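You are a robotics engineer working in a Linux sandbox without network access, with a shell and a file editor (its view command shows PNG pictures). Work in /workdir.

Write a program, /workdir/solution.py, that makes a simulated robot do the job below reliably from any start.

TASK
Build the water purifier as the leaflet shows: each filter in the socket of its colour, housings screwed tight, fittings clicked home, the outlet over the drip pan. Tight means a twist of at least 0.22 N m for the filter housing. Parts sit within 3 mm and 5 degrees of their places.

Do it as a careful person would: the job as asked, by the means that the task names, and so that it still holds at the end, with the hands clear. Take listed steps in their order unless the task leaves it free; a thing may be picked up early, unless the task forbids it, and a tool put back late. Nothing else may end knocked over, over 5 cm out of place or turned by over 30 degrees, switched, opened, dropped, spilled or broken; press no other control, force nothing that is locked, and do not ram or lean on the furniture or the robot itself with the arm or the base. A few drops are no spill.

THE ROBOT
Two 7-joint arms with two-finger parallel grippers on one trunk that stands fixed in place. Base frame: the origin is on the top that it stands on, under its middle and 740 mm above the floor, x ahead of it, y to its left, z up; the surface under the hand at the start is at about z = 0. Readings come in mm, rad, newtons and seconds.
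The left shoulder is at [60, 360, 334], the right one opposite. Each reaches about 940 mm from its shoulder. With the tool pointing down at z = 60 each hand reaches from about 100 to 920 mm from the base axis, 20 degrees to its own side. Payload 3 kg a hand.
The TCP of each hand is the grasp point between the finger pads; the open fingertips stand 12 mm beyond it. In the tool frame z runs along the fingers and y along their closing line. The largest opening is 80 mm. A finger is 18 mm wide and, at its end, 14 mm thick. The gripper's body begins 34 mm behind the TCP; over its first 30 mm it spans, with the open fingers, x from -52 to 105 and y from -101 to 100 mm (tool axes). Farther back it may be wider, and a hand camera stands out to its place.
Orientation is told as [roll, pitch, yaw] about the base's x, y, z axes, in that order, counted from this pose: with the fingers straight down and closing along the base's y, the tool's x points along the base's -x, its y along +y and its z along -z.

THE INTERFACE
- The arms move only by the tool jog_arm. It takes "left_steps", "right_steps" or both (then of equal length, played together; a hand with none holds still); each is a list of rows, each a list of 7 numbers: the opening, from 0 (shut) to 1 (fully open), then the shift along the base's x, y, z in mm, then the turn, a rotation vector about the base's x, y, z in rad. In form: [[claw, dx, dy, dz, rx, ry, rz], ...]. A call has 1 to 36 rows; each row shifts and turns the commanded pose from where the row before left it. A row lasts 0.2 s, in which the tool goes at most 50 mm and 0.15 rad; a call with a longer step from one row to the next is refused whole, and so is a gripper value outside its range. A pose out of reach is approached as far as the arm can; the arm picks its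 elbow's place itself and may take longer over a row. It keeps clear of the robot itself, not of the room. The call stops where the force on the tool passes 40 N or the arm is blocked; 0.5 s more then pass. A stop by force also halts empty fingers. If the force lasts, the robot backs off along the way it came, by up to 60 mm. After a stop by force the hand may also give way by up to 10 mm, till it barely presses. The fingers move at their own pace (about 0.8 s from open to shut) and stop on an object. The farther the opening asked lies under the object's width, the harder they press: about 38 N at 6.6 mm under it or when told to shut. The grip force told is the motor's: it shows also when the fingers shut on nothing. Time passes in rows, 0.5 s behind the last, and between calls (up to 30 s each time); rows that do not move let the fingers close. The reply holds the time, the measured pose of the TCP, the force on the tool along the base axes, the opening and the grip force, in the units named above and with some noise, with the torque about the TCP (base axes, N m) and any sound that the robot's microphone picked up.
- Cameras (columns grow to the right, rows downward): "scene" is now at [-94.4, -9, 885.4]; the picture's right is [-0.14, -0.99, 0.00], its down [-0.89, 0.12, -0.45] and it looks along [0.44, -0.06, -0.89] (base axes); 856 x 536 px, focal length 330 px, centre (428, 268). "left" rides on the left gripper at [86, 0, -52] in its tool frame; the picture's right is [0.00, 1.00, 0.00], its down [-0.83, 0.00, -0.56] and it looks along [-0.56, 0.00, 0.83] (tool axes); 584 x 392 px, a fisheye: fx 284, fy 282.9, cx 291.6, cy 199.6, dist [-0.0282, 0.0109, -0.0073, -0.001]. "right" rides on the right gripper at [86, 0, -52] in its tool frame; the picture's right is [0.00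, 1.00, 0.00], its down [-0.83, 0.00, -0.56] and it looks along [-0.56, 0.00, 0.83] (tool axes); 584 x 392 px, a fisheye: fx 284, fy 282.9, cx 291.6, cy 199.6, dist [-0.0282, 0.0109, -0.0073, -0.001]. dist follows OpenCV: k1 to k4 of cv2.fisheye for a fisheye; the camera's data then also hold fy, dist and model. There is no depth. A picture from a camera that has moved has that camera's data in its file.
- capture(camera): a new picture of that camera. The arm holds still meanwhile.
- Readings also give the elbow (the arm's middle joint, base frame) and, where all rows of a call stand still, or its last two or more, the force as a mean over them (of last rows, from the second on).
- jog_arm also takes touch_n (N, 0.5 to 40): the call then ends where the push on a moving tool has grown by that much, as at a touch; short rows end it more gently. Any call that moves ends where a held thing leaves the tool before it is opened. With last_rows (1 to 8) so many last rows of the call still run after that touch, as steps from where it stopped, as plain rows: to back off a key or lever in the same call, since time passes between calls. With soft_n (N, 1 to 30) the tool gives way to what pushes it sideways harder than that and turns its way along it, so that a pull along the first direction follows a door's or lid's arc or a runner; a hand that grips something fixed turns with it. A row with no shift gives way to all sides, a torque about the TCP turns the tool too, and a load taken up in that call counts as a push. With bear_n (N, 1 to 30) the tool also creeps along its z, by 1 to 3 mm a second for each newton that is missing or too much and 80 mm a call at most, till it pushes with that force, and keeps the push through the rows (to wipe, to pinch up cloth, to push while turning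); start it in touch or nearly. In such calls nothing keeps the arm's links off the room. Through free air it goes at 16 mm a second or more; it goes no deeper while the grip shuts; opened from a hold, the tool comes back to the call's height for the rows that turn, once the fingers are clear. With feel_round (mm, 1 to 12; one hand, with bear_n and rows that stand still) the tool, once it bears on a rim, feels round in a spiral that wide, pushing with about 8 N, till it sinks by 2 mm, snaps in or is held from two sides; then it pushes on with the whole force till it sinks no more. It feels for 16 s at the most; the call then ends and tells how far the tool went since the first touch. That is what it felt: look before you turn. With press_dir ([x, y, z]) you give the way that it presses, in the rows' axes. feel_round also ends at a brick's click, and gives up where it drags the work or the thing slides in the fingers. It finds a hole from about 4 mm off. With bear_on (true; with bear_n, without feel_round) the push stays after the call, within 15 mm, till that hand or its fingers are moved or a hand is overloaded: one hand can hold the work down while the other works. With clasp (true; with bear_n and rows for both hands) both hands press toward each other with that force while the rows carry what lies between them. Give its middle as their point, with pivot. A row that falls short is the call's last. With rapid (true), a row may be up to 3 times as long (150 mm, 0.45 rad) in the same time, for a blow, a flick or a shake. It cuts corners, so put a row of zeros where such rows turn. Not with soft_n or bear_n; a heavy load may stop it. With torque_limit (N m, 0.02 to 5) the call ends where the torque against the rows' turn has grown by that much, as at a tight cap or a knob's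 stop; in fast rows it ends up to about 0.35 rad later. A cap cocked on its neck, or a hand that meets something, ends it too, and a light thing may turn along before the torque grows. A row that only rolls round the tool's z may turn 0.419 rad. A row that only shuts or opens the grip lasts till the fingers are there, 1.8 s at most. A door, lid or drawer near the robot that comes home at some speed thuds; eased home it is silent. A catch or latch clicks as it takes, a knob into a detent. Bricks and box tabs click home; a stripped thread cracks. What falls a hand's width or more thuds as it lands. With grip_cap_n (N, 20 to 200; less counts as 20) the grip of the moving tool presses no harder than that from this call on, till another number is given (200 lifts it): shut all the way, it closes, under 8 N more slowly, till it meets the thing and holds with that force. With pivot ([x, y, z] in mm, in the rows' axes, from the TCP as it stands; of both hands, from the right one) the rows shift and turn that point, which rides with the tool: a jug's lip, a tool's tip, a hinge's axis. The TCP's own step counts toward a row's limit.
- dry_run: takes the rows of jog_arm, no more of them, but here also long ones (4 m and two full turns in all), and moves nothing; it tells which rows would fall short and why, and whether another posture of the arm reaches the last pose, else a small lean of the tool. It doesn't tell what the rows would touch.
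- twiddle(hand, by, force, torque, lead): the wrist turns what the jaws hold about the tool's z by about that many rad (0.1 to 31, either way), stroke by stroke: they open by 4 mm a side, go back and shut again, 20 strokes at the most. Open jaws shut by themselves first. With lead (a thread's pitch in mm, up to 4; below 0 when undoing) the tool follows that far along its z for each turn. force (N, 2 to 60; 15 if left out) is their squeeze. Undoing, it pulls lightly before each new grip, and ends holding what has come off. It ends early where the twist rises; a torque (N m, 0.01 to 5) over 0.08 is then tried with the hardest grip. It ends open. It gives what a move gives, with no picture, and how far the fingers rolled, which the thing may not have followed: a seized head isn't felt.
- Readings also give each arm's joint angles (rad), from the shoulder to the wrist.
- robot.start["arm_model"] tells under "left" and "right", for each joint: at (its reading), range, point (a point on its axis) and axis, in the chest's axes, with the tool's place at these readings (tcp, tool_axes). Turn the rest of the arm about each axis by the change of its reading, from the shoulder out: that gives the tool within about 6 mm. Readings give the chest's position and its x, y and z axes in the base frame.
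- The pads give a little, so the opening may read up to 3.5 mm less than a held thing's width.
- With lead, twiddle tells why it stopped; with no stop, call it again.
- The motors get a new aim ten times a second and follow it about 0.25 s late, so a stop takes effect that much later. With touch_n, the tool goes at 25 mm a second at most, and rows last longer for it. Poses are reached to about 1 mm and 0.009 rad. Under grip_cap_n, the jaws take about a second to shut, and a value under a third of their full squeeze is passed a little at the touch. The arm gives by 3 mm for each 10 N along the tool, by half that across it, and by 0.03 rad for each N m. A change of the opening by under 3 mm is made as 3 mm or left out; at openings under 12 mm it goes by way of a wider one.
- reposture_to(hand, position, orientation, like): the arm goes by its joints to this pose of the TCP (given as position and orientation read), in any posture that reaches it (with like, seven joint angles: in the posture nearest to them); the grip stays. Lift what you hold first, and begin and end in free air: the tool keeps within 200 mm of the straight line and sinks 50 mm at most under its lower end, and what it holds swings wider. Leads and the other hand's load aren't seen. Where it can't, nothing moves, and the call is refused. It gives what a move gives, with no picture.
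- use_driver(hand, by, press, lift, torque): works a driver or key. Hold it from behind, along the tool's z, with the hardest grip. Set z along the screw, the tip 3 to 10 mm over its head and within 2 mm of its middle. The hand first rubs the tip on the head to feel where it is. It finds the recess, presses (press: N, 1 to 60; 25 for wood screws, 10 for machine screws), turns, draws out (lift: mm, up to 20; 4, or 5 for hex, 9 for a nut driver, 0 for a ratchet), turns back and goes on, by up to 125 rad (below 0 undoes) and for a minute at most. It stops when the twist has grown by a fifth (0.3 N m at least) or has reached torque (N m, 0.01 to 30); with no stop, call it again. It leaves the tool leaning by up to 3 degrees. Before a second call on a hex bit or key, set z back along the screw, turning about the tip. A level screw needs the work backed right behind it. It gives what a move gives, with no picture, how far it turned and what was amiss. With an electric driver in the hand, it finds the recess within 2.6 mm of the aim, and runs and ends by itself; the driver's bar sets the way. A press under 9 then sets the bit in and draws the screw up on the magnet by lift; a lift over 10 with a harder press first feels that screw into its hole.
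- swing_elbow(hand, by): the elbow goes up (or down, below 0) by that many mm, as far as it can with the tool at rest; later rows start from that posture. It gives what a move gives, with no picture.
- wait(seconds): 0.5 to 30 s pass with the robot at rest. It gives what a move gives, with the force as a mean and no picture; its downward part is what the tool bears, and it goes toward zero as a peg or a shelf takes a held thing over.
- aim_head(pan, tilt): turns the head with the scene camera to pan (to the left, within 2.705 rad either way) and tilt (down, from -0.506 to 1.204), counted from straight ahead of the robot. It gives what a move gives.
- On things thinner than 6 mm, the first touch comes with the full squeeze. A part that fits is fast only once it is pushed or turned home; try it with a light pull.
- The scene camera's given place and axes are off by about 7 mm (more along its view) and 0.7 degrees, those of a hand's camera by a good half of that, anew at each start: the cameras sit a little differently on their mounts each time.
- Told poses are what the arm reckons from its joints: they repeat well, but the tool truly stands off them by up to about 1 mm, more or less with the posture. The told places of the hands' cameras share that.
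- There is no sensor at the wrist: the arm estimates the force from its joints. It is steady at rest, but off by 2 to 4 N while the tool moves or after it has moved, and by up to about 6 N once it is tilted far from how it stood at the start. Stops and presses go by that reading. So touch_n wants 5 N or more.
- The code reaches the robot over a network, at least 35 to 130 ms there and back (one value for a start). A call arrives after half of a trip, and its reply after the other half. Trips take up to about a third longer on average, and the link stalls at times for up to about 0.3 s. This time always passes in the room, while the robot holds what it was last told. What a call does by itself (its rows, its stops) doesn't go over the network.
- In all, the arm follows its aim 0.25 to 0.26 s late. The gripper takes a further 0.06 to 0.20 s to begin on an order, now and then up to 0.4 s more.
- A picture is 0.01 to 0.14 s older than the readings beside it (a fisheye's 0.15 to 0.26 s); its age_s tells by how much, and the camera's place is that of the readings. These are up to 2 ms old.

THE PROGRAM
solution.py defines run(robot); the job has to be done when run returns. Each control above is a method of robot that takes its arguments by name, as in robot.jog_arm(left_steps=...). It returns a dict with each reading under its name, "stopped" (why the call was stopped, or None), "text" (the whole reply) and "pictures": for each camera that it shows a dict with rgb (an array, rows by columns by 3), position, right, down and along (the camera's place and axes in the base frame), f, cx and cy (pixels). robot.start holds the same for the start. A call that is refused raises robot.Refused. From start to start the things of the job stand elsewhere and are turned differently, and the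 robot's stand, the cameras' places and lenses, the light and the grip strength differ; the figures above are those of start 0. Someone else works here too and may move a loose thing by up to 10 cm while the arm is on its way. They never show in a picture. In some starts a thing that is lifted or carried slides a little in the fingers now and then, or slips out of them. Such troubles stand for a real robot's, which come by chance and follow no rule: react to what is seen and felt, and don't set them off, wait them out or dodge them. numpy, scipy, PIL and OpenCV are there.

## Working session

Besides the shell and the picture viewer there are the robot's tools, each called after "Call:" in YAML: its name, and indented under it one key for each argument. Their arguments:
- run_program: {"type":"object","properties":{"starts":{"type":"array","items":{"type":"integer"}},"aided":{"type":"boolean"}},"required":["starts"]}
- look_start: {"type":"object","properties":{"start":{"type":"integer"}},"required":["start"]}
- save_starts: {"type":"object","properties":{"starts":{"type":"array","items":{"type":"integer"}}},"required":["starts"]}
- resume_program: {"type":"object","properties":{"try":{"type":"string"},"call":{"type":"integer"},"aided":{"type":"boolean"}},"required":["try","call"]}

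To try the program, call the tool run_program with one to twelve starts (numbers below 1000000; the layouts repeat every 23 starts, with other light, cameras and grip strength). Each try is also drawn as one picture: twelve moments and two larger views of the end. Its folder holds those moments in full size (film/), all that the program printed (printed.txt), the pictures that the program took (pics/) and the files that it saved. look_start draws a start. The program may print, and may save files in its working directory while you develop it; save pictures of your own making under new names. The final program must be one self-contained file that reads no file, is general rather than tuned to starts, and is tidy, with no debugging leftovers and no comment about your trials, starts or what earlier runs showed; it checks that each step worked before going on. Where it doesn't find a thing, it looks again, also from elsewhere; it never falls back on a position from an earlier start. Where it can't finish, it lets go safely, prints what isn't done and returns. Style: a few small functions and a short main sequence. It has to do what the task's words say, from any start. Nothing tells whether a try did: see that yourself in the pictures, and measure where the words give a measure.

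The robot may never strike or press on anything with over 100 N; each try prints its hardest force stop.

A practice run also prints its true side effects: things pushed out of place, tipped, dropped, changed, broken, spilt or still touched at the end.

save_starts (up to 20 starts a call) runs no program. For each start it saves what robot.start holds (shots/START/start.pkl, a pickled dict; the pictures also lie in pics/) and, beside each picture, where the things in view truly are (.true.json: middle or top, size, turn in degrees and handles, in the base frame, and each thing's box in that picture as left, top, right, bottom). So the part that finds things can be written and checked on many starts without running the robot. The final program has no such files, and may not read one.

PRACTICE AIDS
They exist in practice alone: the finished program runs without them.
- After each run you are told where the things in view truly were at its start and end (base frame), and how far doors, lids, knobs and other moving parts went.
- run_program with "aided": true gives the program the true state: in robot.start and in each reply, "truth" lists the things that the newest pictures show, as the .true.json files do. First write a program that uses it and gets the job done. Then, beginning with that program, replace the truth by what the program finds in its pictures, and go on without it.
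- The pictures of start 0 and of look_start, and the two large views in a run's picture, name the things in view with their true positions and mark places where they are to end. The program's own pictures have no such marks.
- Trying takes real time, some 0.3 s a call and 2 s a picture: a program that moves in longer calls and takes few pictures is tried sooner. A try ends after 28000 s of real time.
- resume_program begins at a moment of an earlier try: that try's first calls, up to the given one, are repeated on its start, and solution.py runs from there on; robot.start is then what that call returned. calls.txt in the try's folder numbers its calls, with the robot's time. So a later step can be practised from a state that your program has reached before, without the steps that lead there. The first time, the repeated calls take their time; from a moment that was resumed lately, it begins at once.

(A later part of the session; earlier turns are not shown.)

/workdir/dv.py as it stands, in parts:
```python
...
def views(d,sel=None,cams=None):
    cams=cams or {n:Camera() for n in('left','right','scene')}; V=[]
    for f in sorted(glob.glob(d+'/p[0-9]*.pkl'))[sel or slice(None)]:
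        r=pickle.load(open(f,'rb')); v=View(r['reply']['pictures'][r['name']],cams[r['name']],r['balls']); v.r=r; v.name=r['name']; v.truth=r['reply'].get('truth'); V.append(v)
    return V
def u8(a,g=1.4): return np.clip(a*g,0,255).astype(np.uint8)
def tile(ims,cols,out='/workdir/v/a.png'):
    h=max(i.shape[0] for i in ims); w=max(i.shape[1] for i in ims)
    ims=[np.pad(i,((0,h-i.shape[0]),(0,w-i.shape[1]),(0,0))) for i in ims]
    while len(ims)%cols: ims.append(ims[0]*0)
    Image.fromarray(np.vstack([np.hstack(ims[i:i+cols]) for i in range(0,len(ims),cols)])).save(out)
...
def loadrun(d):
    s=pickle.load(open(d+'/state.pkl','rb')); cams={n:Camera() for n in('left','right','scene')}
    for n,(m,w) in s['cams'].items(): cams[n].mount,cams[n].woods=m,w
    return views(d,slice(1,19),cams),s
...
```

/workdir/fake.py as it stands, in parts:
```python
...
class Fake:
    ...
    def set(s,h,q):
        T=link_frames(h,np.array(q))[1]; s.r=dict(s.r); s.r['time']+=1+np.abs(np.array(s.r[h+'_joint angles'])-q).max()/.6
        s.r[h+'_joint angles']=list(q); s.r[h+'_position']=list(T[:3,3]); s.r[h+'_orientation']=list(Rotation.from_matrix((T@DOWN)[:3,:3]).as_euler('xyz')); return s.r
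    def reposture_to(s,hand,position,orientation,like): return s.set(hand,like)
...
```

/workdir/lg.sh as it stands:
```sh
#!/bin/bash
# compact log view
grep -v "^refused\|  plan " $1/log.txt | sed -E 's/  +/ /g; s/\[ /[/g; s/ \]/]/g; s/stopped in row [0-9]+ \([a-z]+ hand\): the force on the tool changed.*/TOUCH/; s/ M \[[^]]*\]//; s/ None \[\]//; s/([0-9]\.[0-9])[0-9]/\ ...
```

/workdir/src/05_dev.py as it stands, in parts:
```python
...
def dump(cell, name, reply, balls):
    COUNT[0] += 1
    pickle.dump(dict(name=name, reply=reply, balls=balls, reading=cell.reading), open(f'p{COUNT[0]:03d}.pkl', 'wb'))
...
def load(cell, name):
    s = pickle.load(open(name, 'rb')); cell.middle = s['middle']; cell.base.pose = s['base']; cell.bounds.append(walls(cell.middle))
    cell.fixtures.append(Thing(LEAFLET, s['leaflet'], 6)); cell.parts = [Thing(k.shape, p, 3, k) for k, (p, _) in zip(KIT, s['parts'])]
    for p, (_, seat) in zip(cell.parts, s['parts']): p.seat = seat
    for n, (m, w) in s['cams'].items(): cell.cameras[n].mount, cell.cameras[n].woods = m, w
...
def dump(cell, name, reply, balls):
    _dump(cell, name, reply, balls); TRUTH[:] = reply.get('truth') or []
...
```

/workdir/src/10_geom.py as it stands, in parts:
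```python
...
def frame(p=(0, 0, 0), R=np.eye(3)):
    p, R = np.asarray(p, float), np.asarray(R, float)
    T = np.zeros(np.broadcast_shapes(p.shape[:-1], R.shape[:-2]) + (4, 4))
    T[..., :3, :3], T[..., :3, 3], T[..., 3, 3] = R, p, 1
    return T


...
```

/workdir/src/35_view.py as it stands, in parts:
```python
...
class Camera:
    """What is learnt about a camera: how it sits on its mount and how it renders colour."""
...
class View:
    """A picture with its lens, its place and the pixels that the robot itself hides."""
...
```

```bash
cd /workdir; for s in 0 5 2; do echo == $s; ./lg.sh runs/023_start$s 135 | sed -n '/STEP gasket 1/,/STEP sediment/p' | grep "STEP\|truth\|take\|touch\|confirm"; ./lg.sh runs/023_start$s 135 | sed -n '/STEP mineral/,/STEP housing 1/p' | grep "truth";  ./lg.sh runs/023_start$s 135 | sed -n '/STEP housing 4/,/STEP jumper 1/p' | grep "truth"; done
```

```text
== 0
STEP gasket 1 t84
 take gasket right t84 grasp 2 w 4.8 lean 15 hover 90 open 19.8
 touch t134 [-0.1 -0.2 -4.3 -0.0 -0.0 -0.1] F [-0.7 0.9 4.9] gap 3.9
 confirm 0.7 [-0.8 0.3 -0.6 1.7 2.0 -0.1] clear 0.5
 truth gasket [-0.3 1.0 3.9] yaw 111.0 tilt 0 [40.0, 48.0]
STEP gasket 2 t138
 take gasket left t138 grasp 10 w 4.8 lean 15 hover 90 open 19.8
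 touch t169 [0.1 -0.3 0.5 -0.0 0.0 0.2] F [1.2 0. 0.9] gap 4.1 TOUCH
 confirm 0.8 [0.1 0.1 -1.1 0.1 -1.1 -0.0] clear 0.5
 truth gasket [-1.3 0.0 3.9] yaw -58.0 tilt 0 [40.0, 48.0]
STEP gasket 3 t172
 take gasket left t172 grasp 12 w 4.8 lean 30 hover 90 open 19.8
 touch t192 [0.5 -0.2 -0.2 -0.1 0.0 -0.1] F [1.2 2.8 2.1] gap 3.7 TOUCH
 confirm 0.6 [-0.4 0.6 -1.2 0. -0.8 -0.0] clear 0.5
 truth gasket [-1.3 -0. 3.8] yaw 121.0 tilt 0 [40.0, 48.0]
STEP gasket 4 t196
 take gasket right t196 grasp 14 w 4.8 lean 42 hover 90 open 19.8
 touch t224 [-0.0 1.1 -2.0 -0.0 -0.0 0.3] F [1.2 2.7 -1.2] gap 3.4 TOUCH
 confirm 0.6 [-1.6 -1.5 3.6 -0.8 0.6 -0.0] clear 0.4
 truth gasket [-1.3 -2. 19.8] yaw 173.0 tilt 25 [41.0, 78.0]
STEP sediment filter t228
 truth gasket [-1.3 -2. 19.8] yaw 173.0 tilt 25 [41.0, 78.0]
 truth mineral filter [-0.2 0.0 47.8] yaw 87.0 tilt 0 [40.0, 136.0]
 truth gasket [0.6 -1.0 -4.2] yaw 175.0 tilt 0 [40.0, 48.0]
 truth mineral filter [0.7 -1.9 39.8] yaw 87.0 tilt 0 [40.0, 136.0]
 truth filter housing [0.7 -1.9 49.8] yaw 121.0 tilt 0 [48.0, 149.0]
== 5
STEP gasket 1 t82
 take gasket left t82 grasp 10 w 4.8 lean 15 hover 90 open 19.8
 touch t141 [0.6 0.0 -1.7 -0.5 0.2 0.1] F [-0.6 0.7 1.8] gap 4.4 TOUCH
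 confirm 0.7 [0.3 1.2 -0.9 2.1 -1.4 0.0] clear 0.5
 truth gasket [-0.5 0.1 3.8] yaw 52.0 tilt 0 [40.0, 48.0]
STEP gasket 2 t145
 take gasket left t145 grasp 10 w 4.8 lean 15 hover 90 open 19.8
 touch t167 [0.1 -0.5 -2.7 -0.1 -0.1 -0.1] F [-1.3 0.7 2.2] gap 4.1 TOUCH
 confirm 0.9 [0.0 1.2 -0.9 0.5 -0.7 0.0] clear 0.5
 truth gasket [-0.5 0.1 3.8] yaw 40.0 tilt 0 [40.0, 48.0]
STEP gasket 3 t171
 take gasket right t171 grasp 10 w 4.8 lean 15 hover 90 open 19.8
 touch t202 [0.1 -0.5 -2.2 -0.1 0.2 -0.0] F [-3.1 -0.6 1.] gap 4.2 TOUCH
 confirm 0.7 [-1.6 0.1 -1.3 0.9 1.0 0.0] clear 0.5
 truth gasket [-1.5 0.1 3.8] yaw -45.0 tilt 0 [40.0, 48.0]
STEP gasket 4 t205
 take gasket left t205 grasp 15 w 4.8 lean 52 hover 90 open 19.8
 touch t241 [0.1 0.4 0.2 0.3 0.0 0.0] F [-1.5 4.3 2.] gap 3.2 TOUCH
 confirm 0.6 [0.7 -5.3 5.1 0.5 -2.4 -0.0] clear 0.4
 truth gasket [-0.5 -4.8 20.7] yaw 80.0 tilt 21 [45.0, 78.0]
STEP sediment filter t245
 truth gasket [-0.5 -3.8 18.7] yaw 79.0 tilt 27 [40.0, 79.0]
 truth mineral filter [-0.4 -0.8 47.7] yaw -78.0 tilt 0 [40.0, 136.0]
 truth gasket [1.5 -1.8 -4.2] yaw 89.0 tilt 0 [40.0, 48.0]
 truth mineral filter [1.5 -1.8 39.7] yaw -77.0 tilt 0 [40.0, 136.0]
 truth filter housing [1.5 -1.8 49.7] yaw 167.0 tilt 0 [48.0, 149.0]
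== 2
STEP gasket 1 t80
 take gasket left t80 grasp 10 w 4.8 lean 15 hover 90 open 19.8
 touch t132 [0.2 0.5 0.0 0.3 -0.0 -0.2] F [0. -0.2 1.] gap 4.2 TOUCH
 confirm 0.7 [-0.3 -0.2 -0.1 0.9 -0.3 -0.0] clear 0.5
 truth gasket [-0.6 -0.9 4.1] yaw 9.0 tilt 0 [40.0, 48.0]
STEP gasket 2 t135
 take gasket right t135 grasp 2 w 4.8 lean 15 hover 90 open 19.8
 touch t164 [-0.3 0.0 -3.2 -0.0 0.3 0.0] F [-0.2 -0.5 1.5] gap 3.0 TOUCH
 confirm 0.9 [-0.1 0.2 -0.6 0.4 0.5 -0.0] clear 0.5
 truth gasket [-0.6 -0.6 4.1] yaw 14.0 tilt 0 [40.0, 48.0]
STEP gasket 3 t168
 take gasket right t168 grasp 2 w 4.8 lean 15 hover 90 open 19.8
 touch t188 [-0.8 0.1 -0.9 0.1 0.3 0.3] F [-2.4 -0.6 1.1] gap 3.9 TOUCH
 confirm 0.7 [0.2 0.7 -0.5 1.3 0.4 -0.1] clear 0.5
 truth gasket [-0.6 -0.2 4.0] yaw -11.0 tilt 0 [40.0, 48.0]
STEP gasket 4 t192
 take gasket left t192 grasp 12 w 4.8 lean 30 hover 90 open 19.8
 touch t219 [0.3 -0.0 -2.5 0.0 -0.0 0.0] F [-0.5 0.4 1.5] gap 3.0 TOUCH
 confirm 0.6 [-0.4 0.6 -0.7 1.2 -0.8 0.] clear 0.5
 truth gasket [-0.6 0.0 4.0] yaw -148.0 tilt 0 [40.0, 48.0]
STEP sediment filter t223
 truth gasket [-0.6 0.0 4.0] yaw -148.0 tilt 0 [40.0, 48.0]
 truth mineral filter [-0.5 0.1 48.0] yaw 111.0 tilt 0 [40.0, 136.0]
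 truth gasket [-0.5 -0.9 -3.9] yaw -148.0 tilt 0 [40.0, 48.0]
 truth mineral filter [-0.5 -0.9 40.0] yaw 111.0 tilt 0 [40.0, 136.0]
 truth filter housing [-0.5 -0.9 50.0] yaw 142.0 tilt 0 [48.0, 149.0]
```

```bash
cd /workdir; cat dev.py; cat > pt.py <<'E'
from dv import *
def at(d, times):
    """views nearest before the given times"""
    s=pickle.load(open(d+'/state.pkl','rb')); cams={n:Camera() for n in('left','right','scene')}
    for n,(m,w) in s['cams'].items(): cams[n].mount,cams[n].woods=m,w
    F=sorted(glob.glob(d+'/p[0-9]*.pkl'))
    idx=d+'/times.json'
    if not os.path.exists(idx): json.dump([pickle.load(open(f,'rb'))['reading']['time'] for f in F],open(idx,'w'))
    T=np.array(json.load(open(idx))); V=[]
    for t in times:
        k=np.flatnonzero(T<=t+.6)[-1]; r=pickle.load(open(F[k],'rb'))
        v=View(r['reply']['pictures'][r['name']],cams[r['name']],r['balls']); v.r=r; v.name=r['name']; v.truth=r['reply'].get('truth'); v.k=k+1; v.t=T[k]
        if v.name!='scene': v.tool=frame(r['reading'][v.name+'_position'],Rotation.from_euler('xyz',r['reading'][v.name+'_orientation']).as_matrix())@DOWN
        V.append(v)
    return V,s
def show(V,cols=3,crop=None,scale=1):
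    ims=[]
    for v in V:
        im=u8(v.rgb,1.2)
        if crop: im=im[crop[1]:crop[3],crop[0]:crop[2]]
        im=cv2.resize(im,None,fx=scale,fy=scale,interpolation=cv2.INTER_CUBIC if scale>1 else cv2.INTER_AREA).copy()
        cv2.putText(im,'%d t%.0f'%(v.k,v.t),(4,14),0,.5,(255,255,0),1); ims.append(im)
    tile(ims,cols)
E
python -c "
from pt import *
V,s=at('runs/023_start5',[1288,1366,1454,1534,1622,1705,1748,1855,1943])
show(V,3,(130,90,454,330),1.4)
"
```

```text
import glob
for _f in sorted(glob.glob('/workdir/src/*.py')): exec(compile(open(_f).read(),_f,'exec'))
import pickle
from PIL import Image
np.set_printoptions(precision=2,suppress=True,linewidth=200)
```

View /workdir/v/a.png

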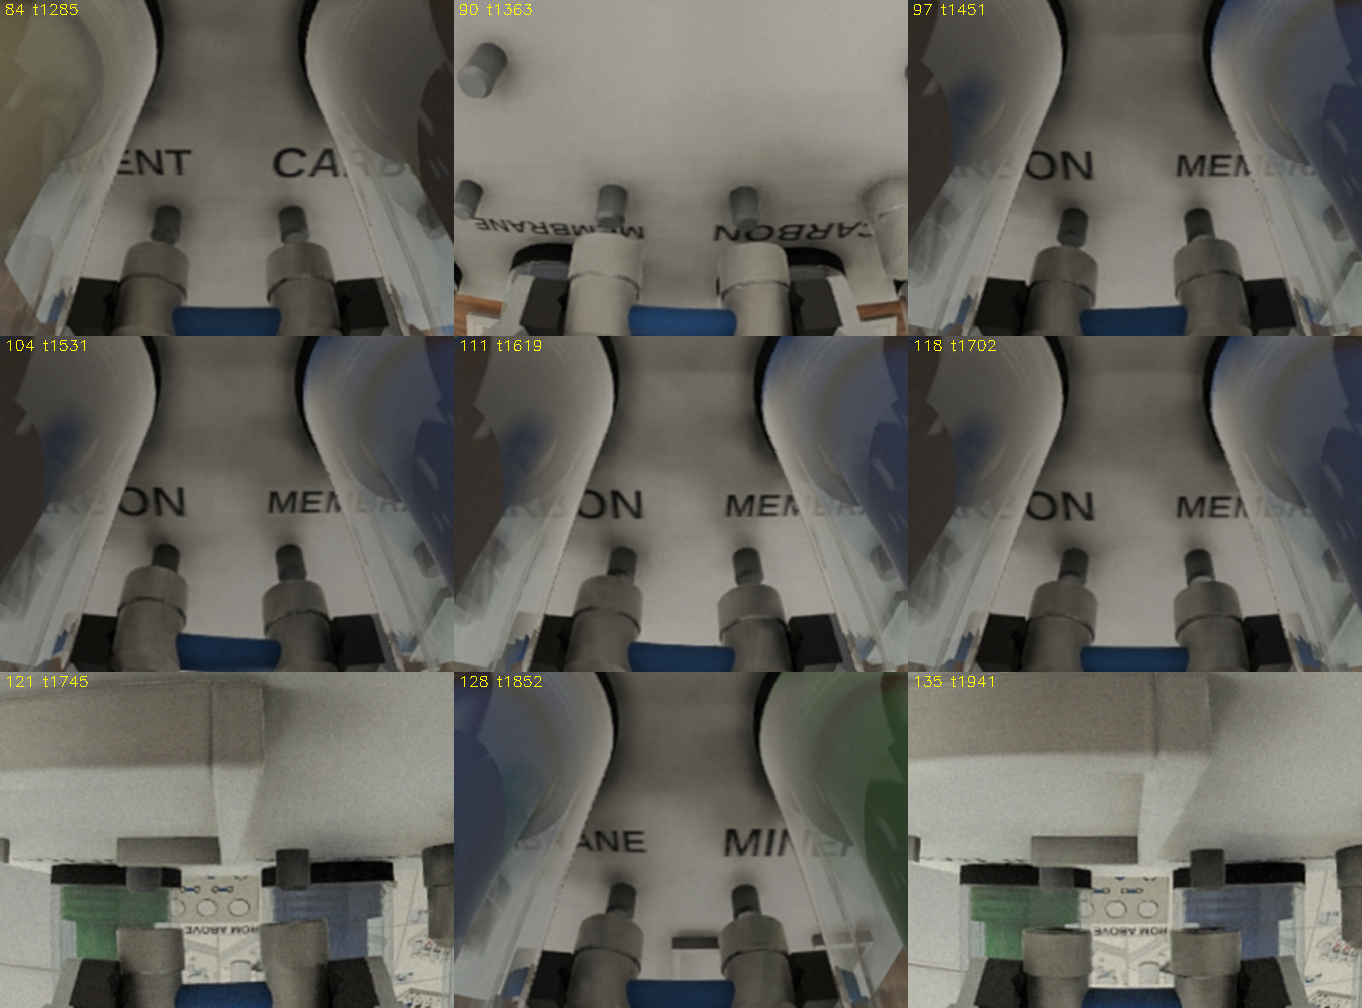

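```bash
cd /workdir; for s in 5 2; do echo == $s; ./lg.sh runs/023_start$s 135 | grep "take\|held\|^ gap" | awk '/take/{printf "%s %s %s lean %s |", $2, ($3=="left"||$3=="right")?$3:$4, "", $(NF-4)} /^ gap/{printf " gap %s |", $2} /held/{sub(/held support/,""); print}' | cut -c1-150; done
```

```text
== 5
gasket left  lean 15 | gap 4.4 |  0.8 [1.5 0.2 0.1 0.0 -3.2 1.1] fit err [1.1 -1. 0.5] pick err [2.3 -1.5 0.]
gasket left  lean 15 | gap 4.2 |  0.7 [0.1 0.0 -0.1 0.0 -3.5 1.1] fit err [0.5 -1.2 -0.4] pick err [0.3 -1. -0.7]
gasket right  lean 15 | gap 4.4 |  0.8 [1.4 0.1 -0.2 0.0 -2.1 0.7] fit err [-0.1 0.2 0.1] pick err [0.6 1.1 -0.7]
gasket left  lean 52 | gap 3.2 |  0.8 [0.7 -0.1 2.5 -0.0 0.8 3.6] fit err [0.1 -0.2 0.4] pick err [3.8 0.6 0.1]
sediment left  lean 20 | gap 34.0 |  0.7 [2.9 -0.1 -0.9 -0.0 -0.5 -0.2] fit err [0.2 -0.9 2.] pick err [1.9 0.2 0.1]
carbon left  lean 20 | gap 34.3 |  0.8 [0.2 -0.6 -1.5 0.0 -0.0 0.8] fit err [0.5 -0.5 1.6] pick err [-0. 0.2 0.]
membrane right  lean 40 | gap 34.3 |  0.7 [-0.1 0.3 -1.8 0. 0.4 0.1] fit err [-0.3 0. 1.8] pick err [-1.3 1.1 0.3]
mineral left  lean 0 | gap 34.3 |  0.8 [1.6 -0.7 -1.1 0.3 -0.6 -0.3] fit err [0.8 -0.6 0.7] pick err [2.4 -0.5 -0.4]
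housing left  lean 14 | gap 57.1 |  0.3 [4.9 0.0 0.4 -0. 1.8 -0.0] fit err [-2.1 -1.9 4.6] pick err [0.5 -0.4 -0.1]
housing left  lean 20 | gap 56.8 |  0.4 [0.8 0.0 1.7 0. 0.1 2.1] fit err [-2.1 -0.1 -0.3] pick err [-0.2 0.6 0.9]
housing right  lean 1 | gap 55.3 |  0.5 [-0.2 -0.1 -0.7 -0. 1.3 0.6] fit err [0.5 0. -0.2] pick err [1.2 -0.2 0.]
housing left  lean 14 | gap 57.1 |  0.3 [2.3 -0.0 2.9 0. 0.8 -0.0] fit err [-0.6 2.3 1.8] pick err [2.9 0.3 0.3]
  0.7 [3.5 -0.4 -0.8 -0.0 -4.8 1.2] fit err [2.1 0.5 3.5] pick err [-1.3 0. -0.3]
housing right  lean 0 | gap 57.6 |  0.4 [1.7 0.4 -1.8 -0.2 0.4 0.4] fit err [-1.9 -0.2 2.] pick err [-0. 0.9 0.2]
  0.3 [1.9 -0.0 -2.5 -0.0 -1.9 -0.1] fit err [-1.9 0.2 2.5] pick err [-1.3 0.2 -0.1]
housing right  lean 0 | gap 56.8 |  0.4 [1.3 0.4 -1.9 -0.1 0.3 0.5] fit err [-1.2 -1.3 1.9] pick err [0.3 -0.7 0.]
  0.3 [1.3 0.1 -2.7 0.0 -2.8 0.2] fit err [-1.5 0.6 2.8] pick err [-2.1 0.5 0.]
housing right  lean 0 | gap 57.5 |  0.5 [0.5 0.4 -0.6 -0.1 0.7 0.2] fit err [-1.4 0.3 0.9] pick err [-0.2 0.7 0.3]
 * jog_arm t1100 stopped in row 5 (right hand): it sank and bears again, or is held from two sides; the commanded pose is now the measu
 feel t1100 [-5.1 0.3 0.4 0.1 0.7 -1.7] F [-1.8 -3.3 0.9] gap 57.1 stopped in row 5 (right hand): it sank and bears again, or is held f
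jumper left  lean 22 | gap 29.4 |  0.5 [0.8 0.2 -0.5 -0.0 -2.9 -1.6] fit pick 
jumper right  lean 47 | gap 55.8 |  0.5 [0.8 0.1 1.4 -0.0 -1.5 -0.5] fit pick 
jumper right  lean 0 | gap 57.6 |  0.6 [-1.9 -0.0 0.3 -0. 2.9 0.4] fit pick 
jumper left  lean 47 | gap 55.9 |  0.4 [-0.1 0.0 2.3 -0. -5.5 0.4] fit pick 
jumper right  lean 12 | gap 57.6 |  0.5 [-0.1 -0.4 -0.7 -0.0 3.5 4.2] fit pick 
 * jog_arm t1378 stopped in row 5 (right hand): it sank and bears again, or is held from two sides; the commanded pose is now the measu
 feel t1378 [-0.7 -2.5 7.9 -0.0 0.4 1.4] F [-4.5 -1.2 -0.3] gap 57.1 stopped in row 5 (right hand): it sank and bears again, or is held
  0.7 [1.0 -0.5 -1.7 -0.1 -3.5 4.2] fit pick 
jumper right  lean 0 | gap 57.6 |  0.6 [-1.4 0.0 0.4 0.0 1.0 -3.1] fit pick 
 * jog_arm t1465 stopped in row 5 (right hand): it sank and bears again, or is held from two sides; the commanded pose is now the measu
  0.8 [2.7 -0.2 0.0 0.0 -14.2 -3.6] fit pick 
jumper right  lean 0 | gap 57.6 |  0.4 [0.6 0.1 1.0 -0.1 -1.5 2.8] fit pick 
  0.7 [2.6 -0.3 -0.4 -0.0 -7.2 5.6] fit pick 
jumper right  lean 0 | gap 57.6 |  0.5 [-1.7 -0.2 0.8 -0.1 -0.9 3.6] fit pick 
  0.5 [5.2 -0.4 -2.4 -0.0 -13.4 2.0] fit pick 
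jumper right  lean 0 | gap 57.6 |  0.5 [-2.0 0.2 0.5 -0.0 1.7 0.0] fit pick 
jumper left  lean 47 | gap 57.6 |  0.5 [-1.4 0. 2.1 0.0 -3.2 -1.5] fit pick 
 * jog_arm t1758 stopped in row 5 (left hand): it sank and bears again, or is held from two sides; the commanded pose is now the measur
 feel t1758 [-0.2 -3.9 4.8 1. -6.5 -3.4] F [0.7 0.3 2.2] gap 55.8 stopped in row 5 (left hand): it sank and bears again, or is held fro
  0.6 [-2.6 -0. 3.1 -0.0 -3.5 1.9] fit pick 
jumper right  lean 0 | gap 57.6 |  0.6 [-2.0 0.0 0.1 -0.0 3.2 0.1] fit pick 
 * jog_arm t1860 stopped in row 5 (right hand): it sank and bears again, or is held from two sides; the commanded pose is now the measu
 feel t1860 [-0.5 -3.0 4.0 0.2 1.3 1.3] F [-1. -1.8 -1.3] gap 57.6 stopped in row 5 (right hand): it sank and bears again, or is held f
 * jog_arm t1876 stopped in row 5 (right hand): it sank and bears again, or is held from two sides; the commanded pose is now the measu
 push t1876 [0.1 -6.8 -2.0 -0.9 -1.6 2.5] F [-1.6 -1.5 1.5] gap 57.8 stopped in row 5 (right hand): it sank and bears again, or is held
  0.2 [4.8 0.3 2.1 -0.0 -0.8 0.5] fit pick 
jumper left  lean 47 | gap 57.6 |  0.6 [-4.1 -0.1 2.1 0.0 -4.6 0.0] fit pick 
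 * jog_arm t1948 stopped in row 5 (left hand): it sank and bears again, or is held from two sides; the commanded pose is now the measur
 feel t1948 [-1.5 -0.6 -0.2 0.4 0.7 0.1] F [0.2 -0.5 0.9] gap 57.6 stopped in row 5 (left hand): it sank and bears again, or is held fr
gauge right  lean 15 | gap 38.9 |  0.4 [-2.2 -0.2 0.5 -0.0 0.6 0.0] fit err [0.6 0.1 -1.2] pick err [-1.2 0.8 -0.2]
knob right  lean 15 | gap 30.9 |  0.8 [-1.1 -0.2 1.0 0.0 1.2 0.5] fit pick 
drip right  lean 15 | gap 70.0 | * jog_arm t2031 stopped in row 4 (right hand): the held thing left the tool; the commanded pose is now the measured o
drip right  lean 0 | gap 70.0 |  0.4 [1.3 -0.2 -1.6 0.1 2.0 0.1] fit err [-0.6 -0.7 2.] pick err [1.1 -0.4 0.4]
 * jog_arm t2090 stopped in row 5 (right hand): it sank and bears again, or is held from two sides; the commanded pose is now the measu
 feel t2090 [0.7 -3.2 2.0 -1.7 2.9 -0.8] F [-0.9 -3.6 0.6] gap 70.0 stopped in row 5 (right hand): it sank and bears again, or is held 
drip right  lean 0 | gap 61.0 |  0.8 [0.4 -0.2 -0.1 0.0 -0.4 -0.1] fit err [0.7 0.2 0.3] pick err [1. 0.5 0.2]
 * jog_arm t2131 stopped in row 5 (right hand): it sank and bears again, or is held from two sides; the commanded pose is now the measu
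 feel t2131 [0.0 -3.7 -0.9 -1.6 0.7 -0.1] F [-0.4 -1.8 3.9] gap 61.0 stopped in row 5 (right hand): it sank and bears again, or is held
outlet left  lean 42 | gap 8.3 |  0.7 [-3.7 0.2 3.1 -0.0 2.1 0.7] fit pick 
outlet right  lean 20 | gap 8.7 |  0.5 [-0.7 0.1 -4.5 -0.1 2.1 0.0] fit pick 
== 2
gasket left  lean 15 | gap 4.2 |  0.8 [-0.4 -0.3 -0.9 0.0 -2.4 1.2] fit err [0.8 -0.2 0.5] pick err [0.4 0.5 -0.4]
gasket right  lean 15 | gap 3.0 |  0.6 [-1.1 -0.0 -0.1 -0.0 -2.3 -0.9] fit err [0.3 0. -0.7] pick err [-0.6 -0.9 -0.8]
gasket right  lean 15 | gap 3.9 |  0.8 [-1.1 -0.3 0.3 -0.1 -1.7 -1.2] fit err [1.2 -0.2 -0.5] pick err [0.2 -0.2 -0.1]
gasket left  lean 30 | gap 3.0 |  0.8 [-0.8 -0.0 0.1 0.0 -1.4 1.7] fit err [-0. 0. -0.1] pick err [-0.4 0.3 0.]
sediment right  lean 20 | gap 34.5 |  0.7 [1.6 -0.5 -0.8 0.0 -0.6 1.3] fit err [-0.5 -1. 0.9] pick err [-0.2 0.2 -0.5]
carbon right  lean 20 | gap 34.2 |  0.7 [-0.5 0.2 0.6 -0.0 0.2 0.1] fit err [-0.2 -0.4 -0.1] pick err [0.4 -0.3 0.3]
membrane right  lean 20 | gap 34.2 |  0.8 [0.3 -0.7 -0.6 0.0 -0.0 0.5] fit err [-0. -0.9 1.3] pick err [-0.1 -0.1 0.6]
mineral left  lean 0 | gap 34.2 |  0.8 [0. -0.0 -0.3 0.0 -0.0 0.0] fit err [0.1 -0.4 0.5] pick err [0.1 -0.3 0.1]
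housing left  lean 39 | gap 57.3 |  0.4 [1.8 0.1 -1.4 0.0 0.8 -0.6] fit err [2.6 1. -0.2] pick err [-0.1 0. 0.3]
housing right  lean 50 | gap 57.0 |  0.5 [5.4 0.2 -4.4 -0.0 -2.9 1.7] fit err [5.2 -1.4 1.1] pick err [0.3 -0.3 1.1]
housing right  lean 59 | gap 57.6 |  0.6 [2.2 0.1 1.0 -0.0 1.1 1.4] fit err [2.1 -0.8 -0.2] pick err [-0.1 -0.6 1.8]
housing right  lean 15 | gap 54.9 |  0.7 [-0.3 0.6 -1.5 -0.0 -1.0 0.0] fit err [1.3 -0.9 -0.2] pick err [-0.2 -0.3 0.2]
jumper right  lean 32 | gap 57.0 |  0.6 [1.4 0.1 -0.5 -0.0 -0.8 -0.1] fit pick 
jumper right  lean 22 | gap 29.7 |  0.7 [0.0 0.5 -0.2 0.0 -0.3 -0.6] fit pick 
jumper left  lean 32 | gap 57.6 |  0.6 [1.9 -0.1 0.4 -0.0 -0.2 -0.5] fit pick 
 * jog_arm t975 stopped in row 5 (left hand): it sank and bears again, or is held from two sides; the commanded pose is now the measure
 push t975 [-0.2 1.3 -0.7 1.9 -0.0 -1.2] F [9. -5. 8.8] gap 57.9 stopped in row 5 (left hand): it sank and bears again, or is held from
jumper left  lean 45 | gap 29.7 |  0.9 [0.5 -0.4 -0.7 0.0 -1.3 1.8] fit pick 
jumper right  lean 47 | gap 56.1 |  0.6 [-0.6 -0. 1.4 -0.0 -2.6 1.5] fit pick 
gauge left  lean 15 | gap 38.7 |  0.4 [0.8 0.1 -0.2 0.0 1.8 0.2] fit err [-1.4 0.5 1.1] pick err [-0.5 -0.2 0.6]
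knob right  lean 15 | gap 30.9 |  0.8 [-2.3 0.3 1.6 -0.0 -1.2 -0.9] fit pick 
drip left  lean 0 | gap 70.2 |  0.4 [0.3 -0.0 -1.7 0.0 2.1 -0.0] fit err [0.1 0.3 1.] pick err [0.8 0.4 -0.7]
 * jog_arm t1153 stopped in row 5 (left hand): it sank and bears again, or is held from two sides; the commanded pose is now the measur
 feel t1153 [-0.5 -0.1 -0.1 1.1 1.1 0.8] F [1.1 -1.5 0.3] gap 70.2 stopped in row 5 (left hand): it sank and bears again, or is held fr
drip left  lean 15 | gap 60.9 |  0.8 [-0.6 0.5 -0.0 -0.0 -1. 0.0] fit err [0.7 -0.3 -0.2] pick err [-0.2 -0.9 -0.1]
 * jog_arm t1186 stopped in row 5 (left hand): it sank and bears again, or is held from two sides; the commanded pose is now the measur
 feel t1186 [2.2 -2.4 -2.9 -1.2 0.0 0.0] F [1.8 -0.5 1.5] gap 60.9 stopped in row 5 (left hand): it sank and bears again, or is held fr
outlet left  lean 42 | gap 8.7 |  0.5 [-2.5 -0.0 0.8 -0. 1.6 -1.1] fit pick 
outlet left  lean 0 | gap 9.0 |  0.3 [2.2 0.1 1.4 -0.1 -2.1 -0.6] fit pick 
```

```bash
cd /workdir; python -c "
from pt import *
V,s=at('runs/023_start5',[238,244,268,424,547,679,813,901,1982,2012,2072,2120])
show(V,3,None,.75)
"
```

```text
(no output)
```

View /workdir/v/a.png

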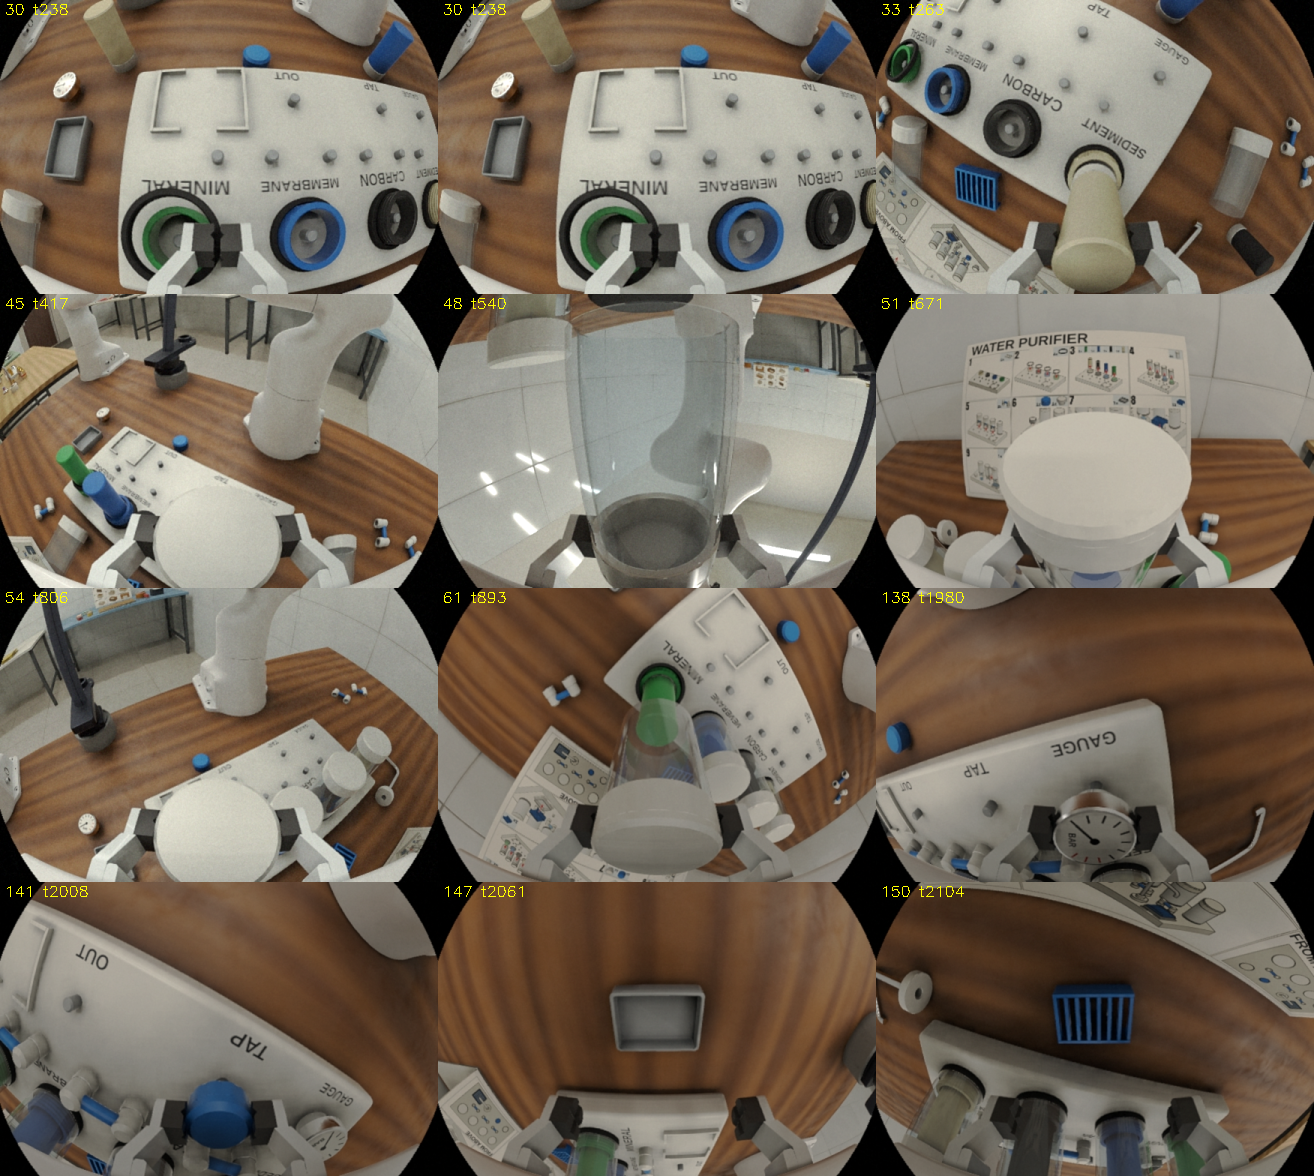

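```bash
cd /workdir; head -5 runs/023_start5/calls.txt; awk '$0~/ 15[0-3][0-9]\./' runs/023_start5/calls.txt | head -30 | cut -c1-150; ./lg.sh runs/023_start0 135 | sed -n '/STEP jumper 1 t1065/,/STEP jumper 1 t1102/p'; grep refused runs/023_start*/log.txt | cut -c1-200 | head; python -c "
from pt import *
V,s=at('runs/023_start0',[1081,1090,1094,1101])
show(V,2,None,1)
"
```

```text
1 1.6 s jog_arm
2 3.0 s jog_arm
3 5.5 s reposture_to
4 7.2 s reposture_to
5 8.6 s aim_head
659 1501.2 s reposture_to
660 1502.2 s wait
661 1502.3 s capture
662 1504.3 s reposture_to
663 1505.4 s wait
664 1505.5 s capture
665 1507.6 s jog_arm
666 1509.8 s reposture_to
667 1511.2 s reposture_to
668 1512.9 s reposture_to
669 1514.6 s reposture_to
670 1515.7 s wait
671 1515.8 s capture
672 1516.9 s reposture_to
673 1518.8 s jog_arm
674 1520.3 s jog_arm
675 1521.7 s jog_arm
676 1524.0 s reposture_to
677 1526.4 s reposture_to
678 1529.0 s reposture_to
679 1530.1 s reposture_to
680 1531.2 s wait
681 1531.2 s capture
682 1532.3 s jog_arm
683 1533.6 s jog_arm
684 1535.2 s jog_arm
STEP jumper 1 t1065
 take jumper right t1065 grasp 6 w 57 lean 37 hover 90 open 72
 sight jumper support [0.9 0.4] [0.0 0.6 0.0] 
 gap 19.4 37.8 [-0.1 -0.4 0.3 -0.0 0.0 -0.1]
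!! the fingers did not close on the jumper t1084
 left? jumper [313.3 165.0 9.2] 0.0 [np.float64(1.0), np.float64(1.0), np.float64(1.0)] 
 search 190 [('jumper', array([295., 175., 10., 19., 119., 116.]))]
STEP jumper 1 t1102
runs/023_start0/log.txt:refused 0 it found no way there; nothing moved [ 0.13 -0.13  0.29  2.11  0.2   1.35  0.62] [ 0.  -0.9  0.   2.1  0.   1.3  0. ]
runs/023_start0/log.txt:refused 1 it found no way there; nothing moved [ 0.5  -0.11  0.08  1.75 -0.08  1.4  -0.06] [ 0.  -0.9  0.   2.1  0.   1.3  0. ]
runs/023_start0/log.txt:refused 1 it found no way there; nothing moved [ 0.35 -0.34  0.03  2.19 -0.01  1.1  -0.01] [ 0.  -0.9  0.   2.1  0.   1.3  0. ]
runs/023_start0/log.txt:refused 1 it found no way there; nothing moved [ 0.37 -0.07  0.12  1.77  0.06  1.34  0.31] [ 0.  -0.9  0.   2.1  0.   1.3  0. ]
runs/023_start0/log.txt:refused 1 it found no way there; nothing moved [ 0.06 -0.35  0.05  2.23  0.07  1.3   0.07] [ 0.  -0.9  0.   2.1  0.   1.3  0. ]
runs/023_start0/log.txt:refused 1 it found no way there; nothing moved [ 0.3  -0.42  0.13  2.24 -0.01  0.99  0.04] [ 0.  -0.9  0.   2.1  0.   1.3  0. ]
runs/023_start0/log.txt:refused 1 it found no way there; nothing moved [ 0.17 -0.3   0.31  2.12 -0.11  1.04 -0.52] [ 0.  -0.9  0.   2.1  0.   1.3  0. ]
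runs/023_start0/log.txt:refused 1 it found no way there; nothing moved [ 0.32 -0.2   0.23  1.96 -0.14  1.09 -0.42] [ 0.  -0.9  0.   2.1  0.   1.3  0. ]
runs/023_start0/log.txt:refused 1 it found no way there; nothing moved [-0.53  0.07 -0.06  2.79 -2.68 -0.49 -0.99] [-0.47 -0.2   0.18  2.54 -1.22  0.65 -1.4 ]
runs/023_start0/log.txt:refused 2 it found no way there; nothing moved [-0.53  0.07 -0.06  2.79 -2.68 -0.49 -0.99] [-0.5  -0.07  0.06  2.66 -1.95  0.08 -1.19]
```

View /workdir/v/a.png

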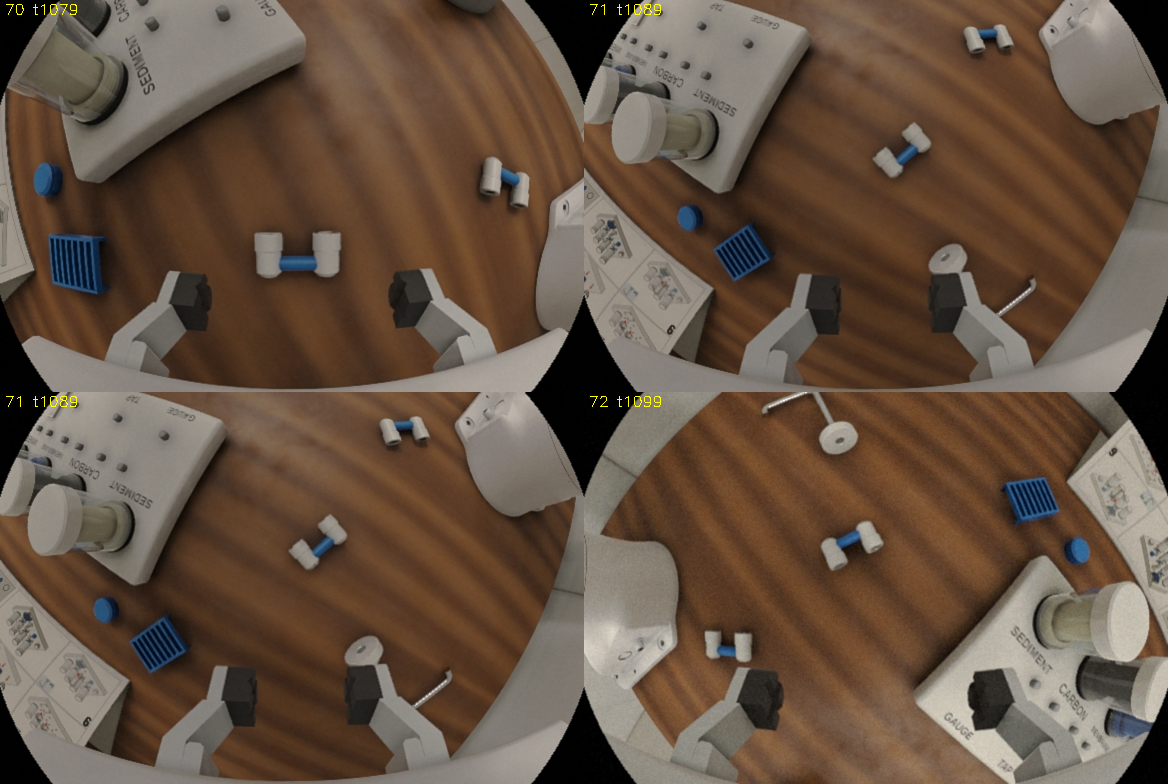

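```bash
cd /workdir; python -c "
from pt import *
V,s=at('runs/023_start0',[1081,1101])
ims=[]
for v in V:
  for c in ((150,255,230,345),(375,255,455,345)):
    im=v.rgb[c[1]:c[3],c[0]:c[2]]; im=np.clip(255*(im/120)**.7,0,255).astype(np.uint8); ims.append(cv2.resize(im,None,fx=4.2,fy=4.2,interpolation=cv2.INTER_CUBIC))
V,s=at('runs/023_start2',[60,200])
for v in V:
  for c in ((150,255,230,345),(375,255,455,345)) if v.t<70 else ((215,255,295,345),(290,255,370,345)):
    im=v.rgb[c[1]:c[3],c[0]:c[2]]; im=np.clip(255*(im/120)**.7,0,255).astype(np.uint8); ims.append(cv2.resize(im,None,fx=4.2,fy=4.2,interpolation=cv2.INTER_CUBIC))
tile(ims,4)
"
```

```text
(no output)
```

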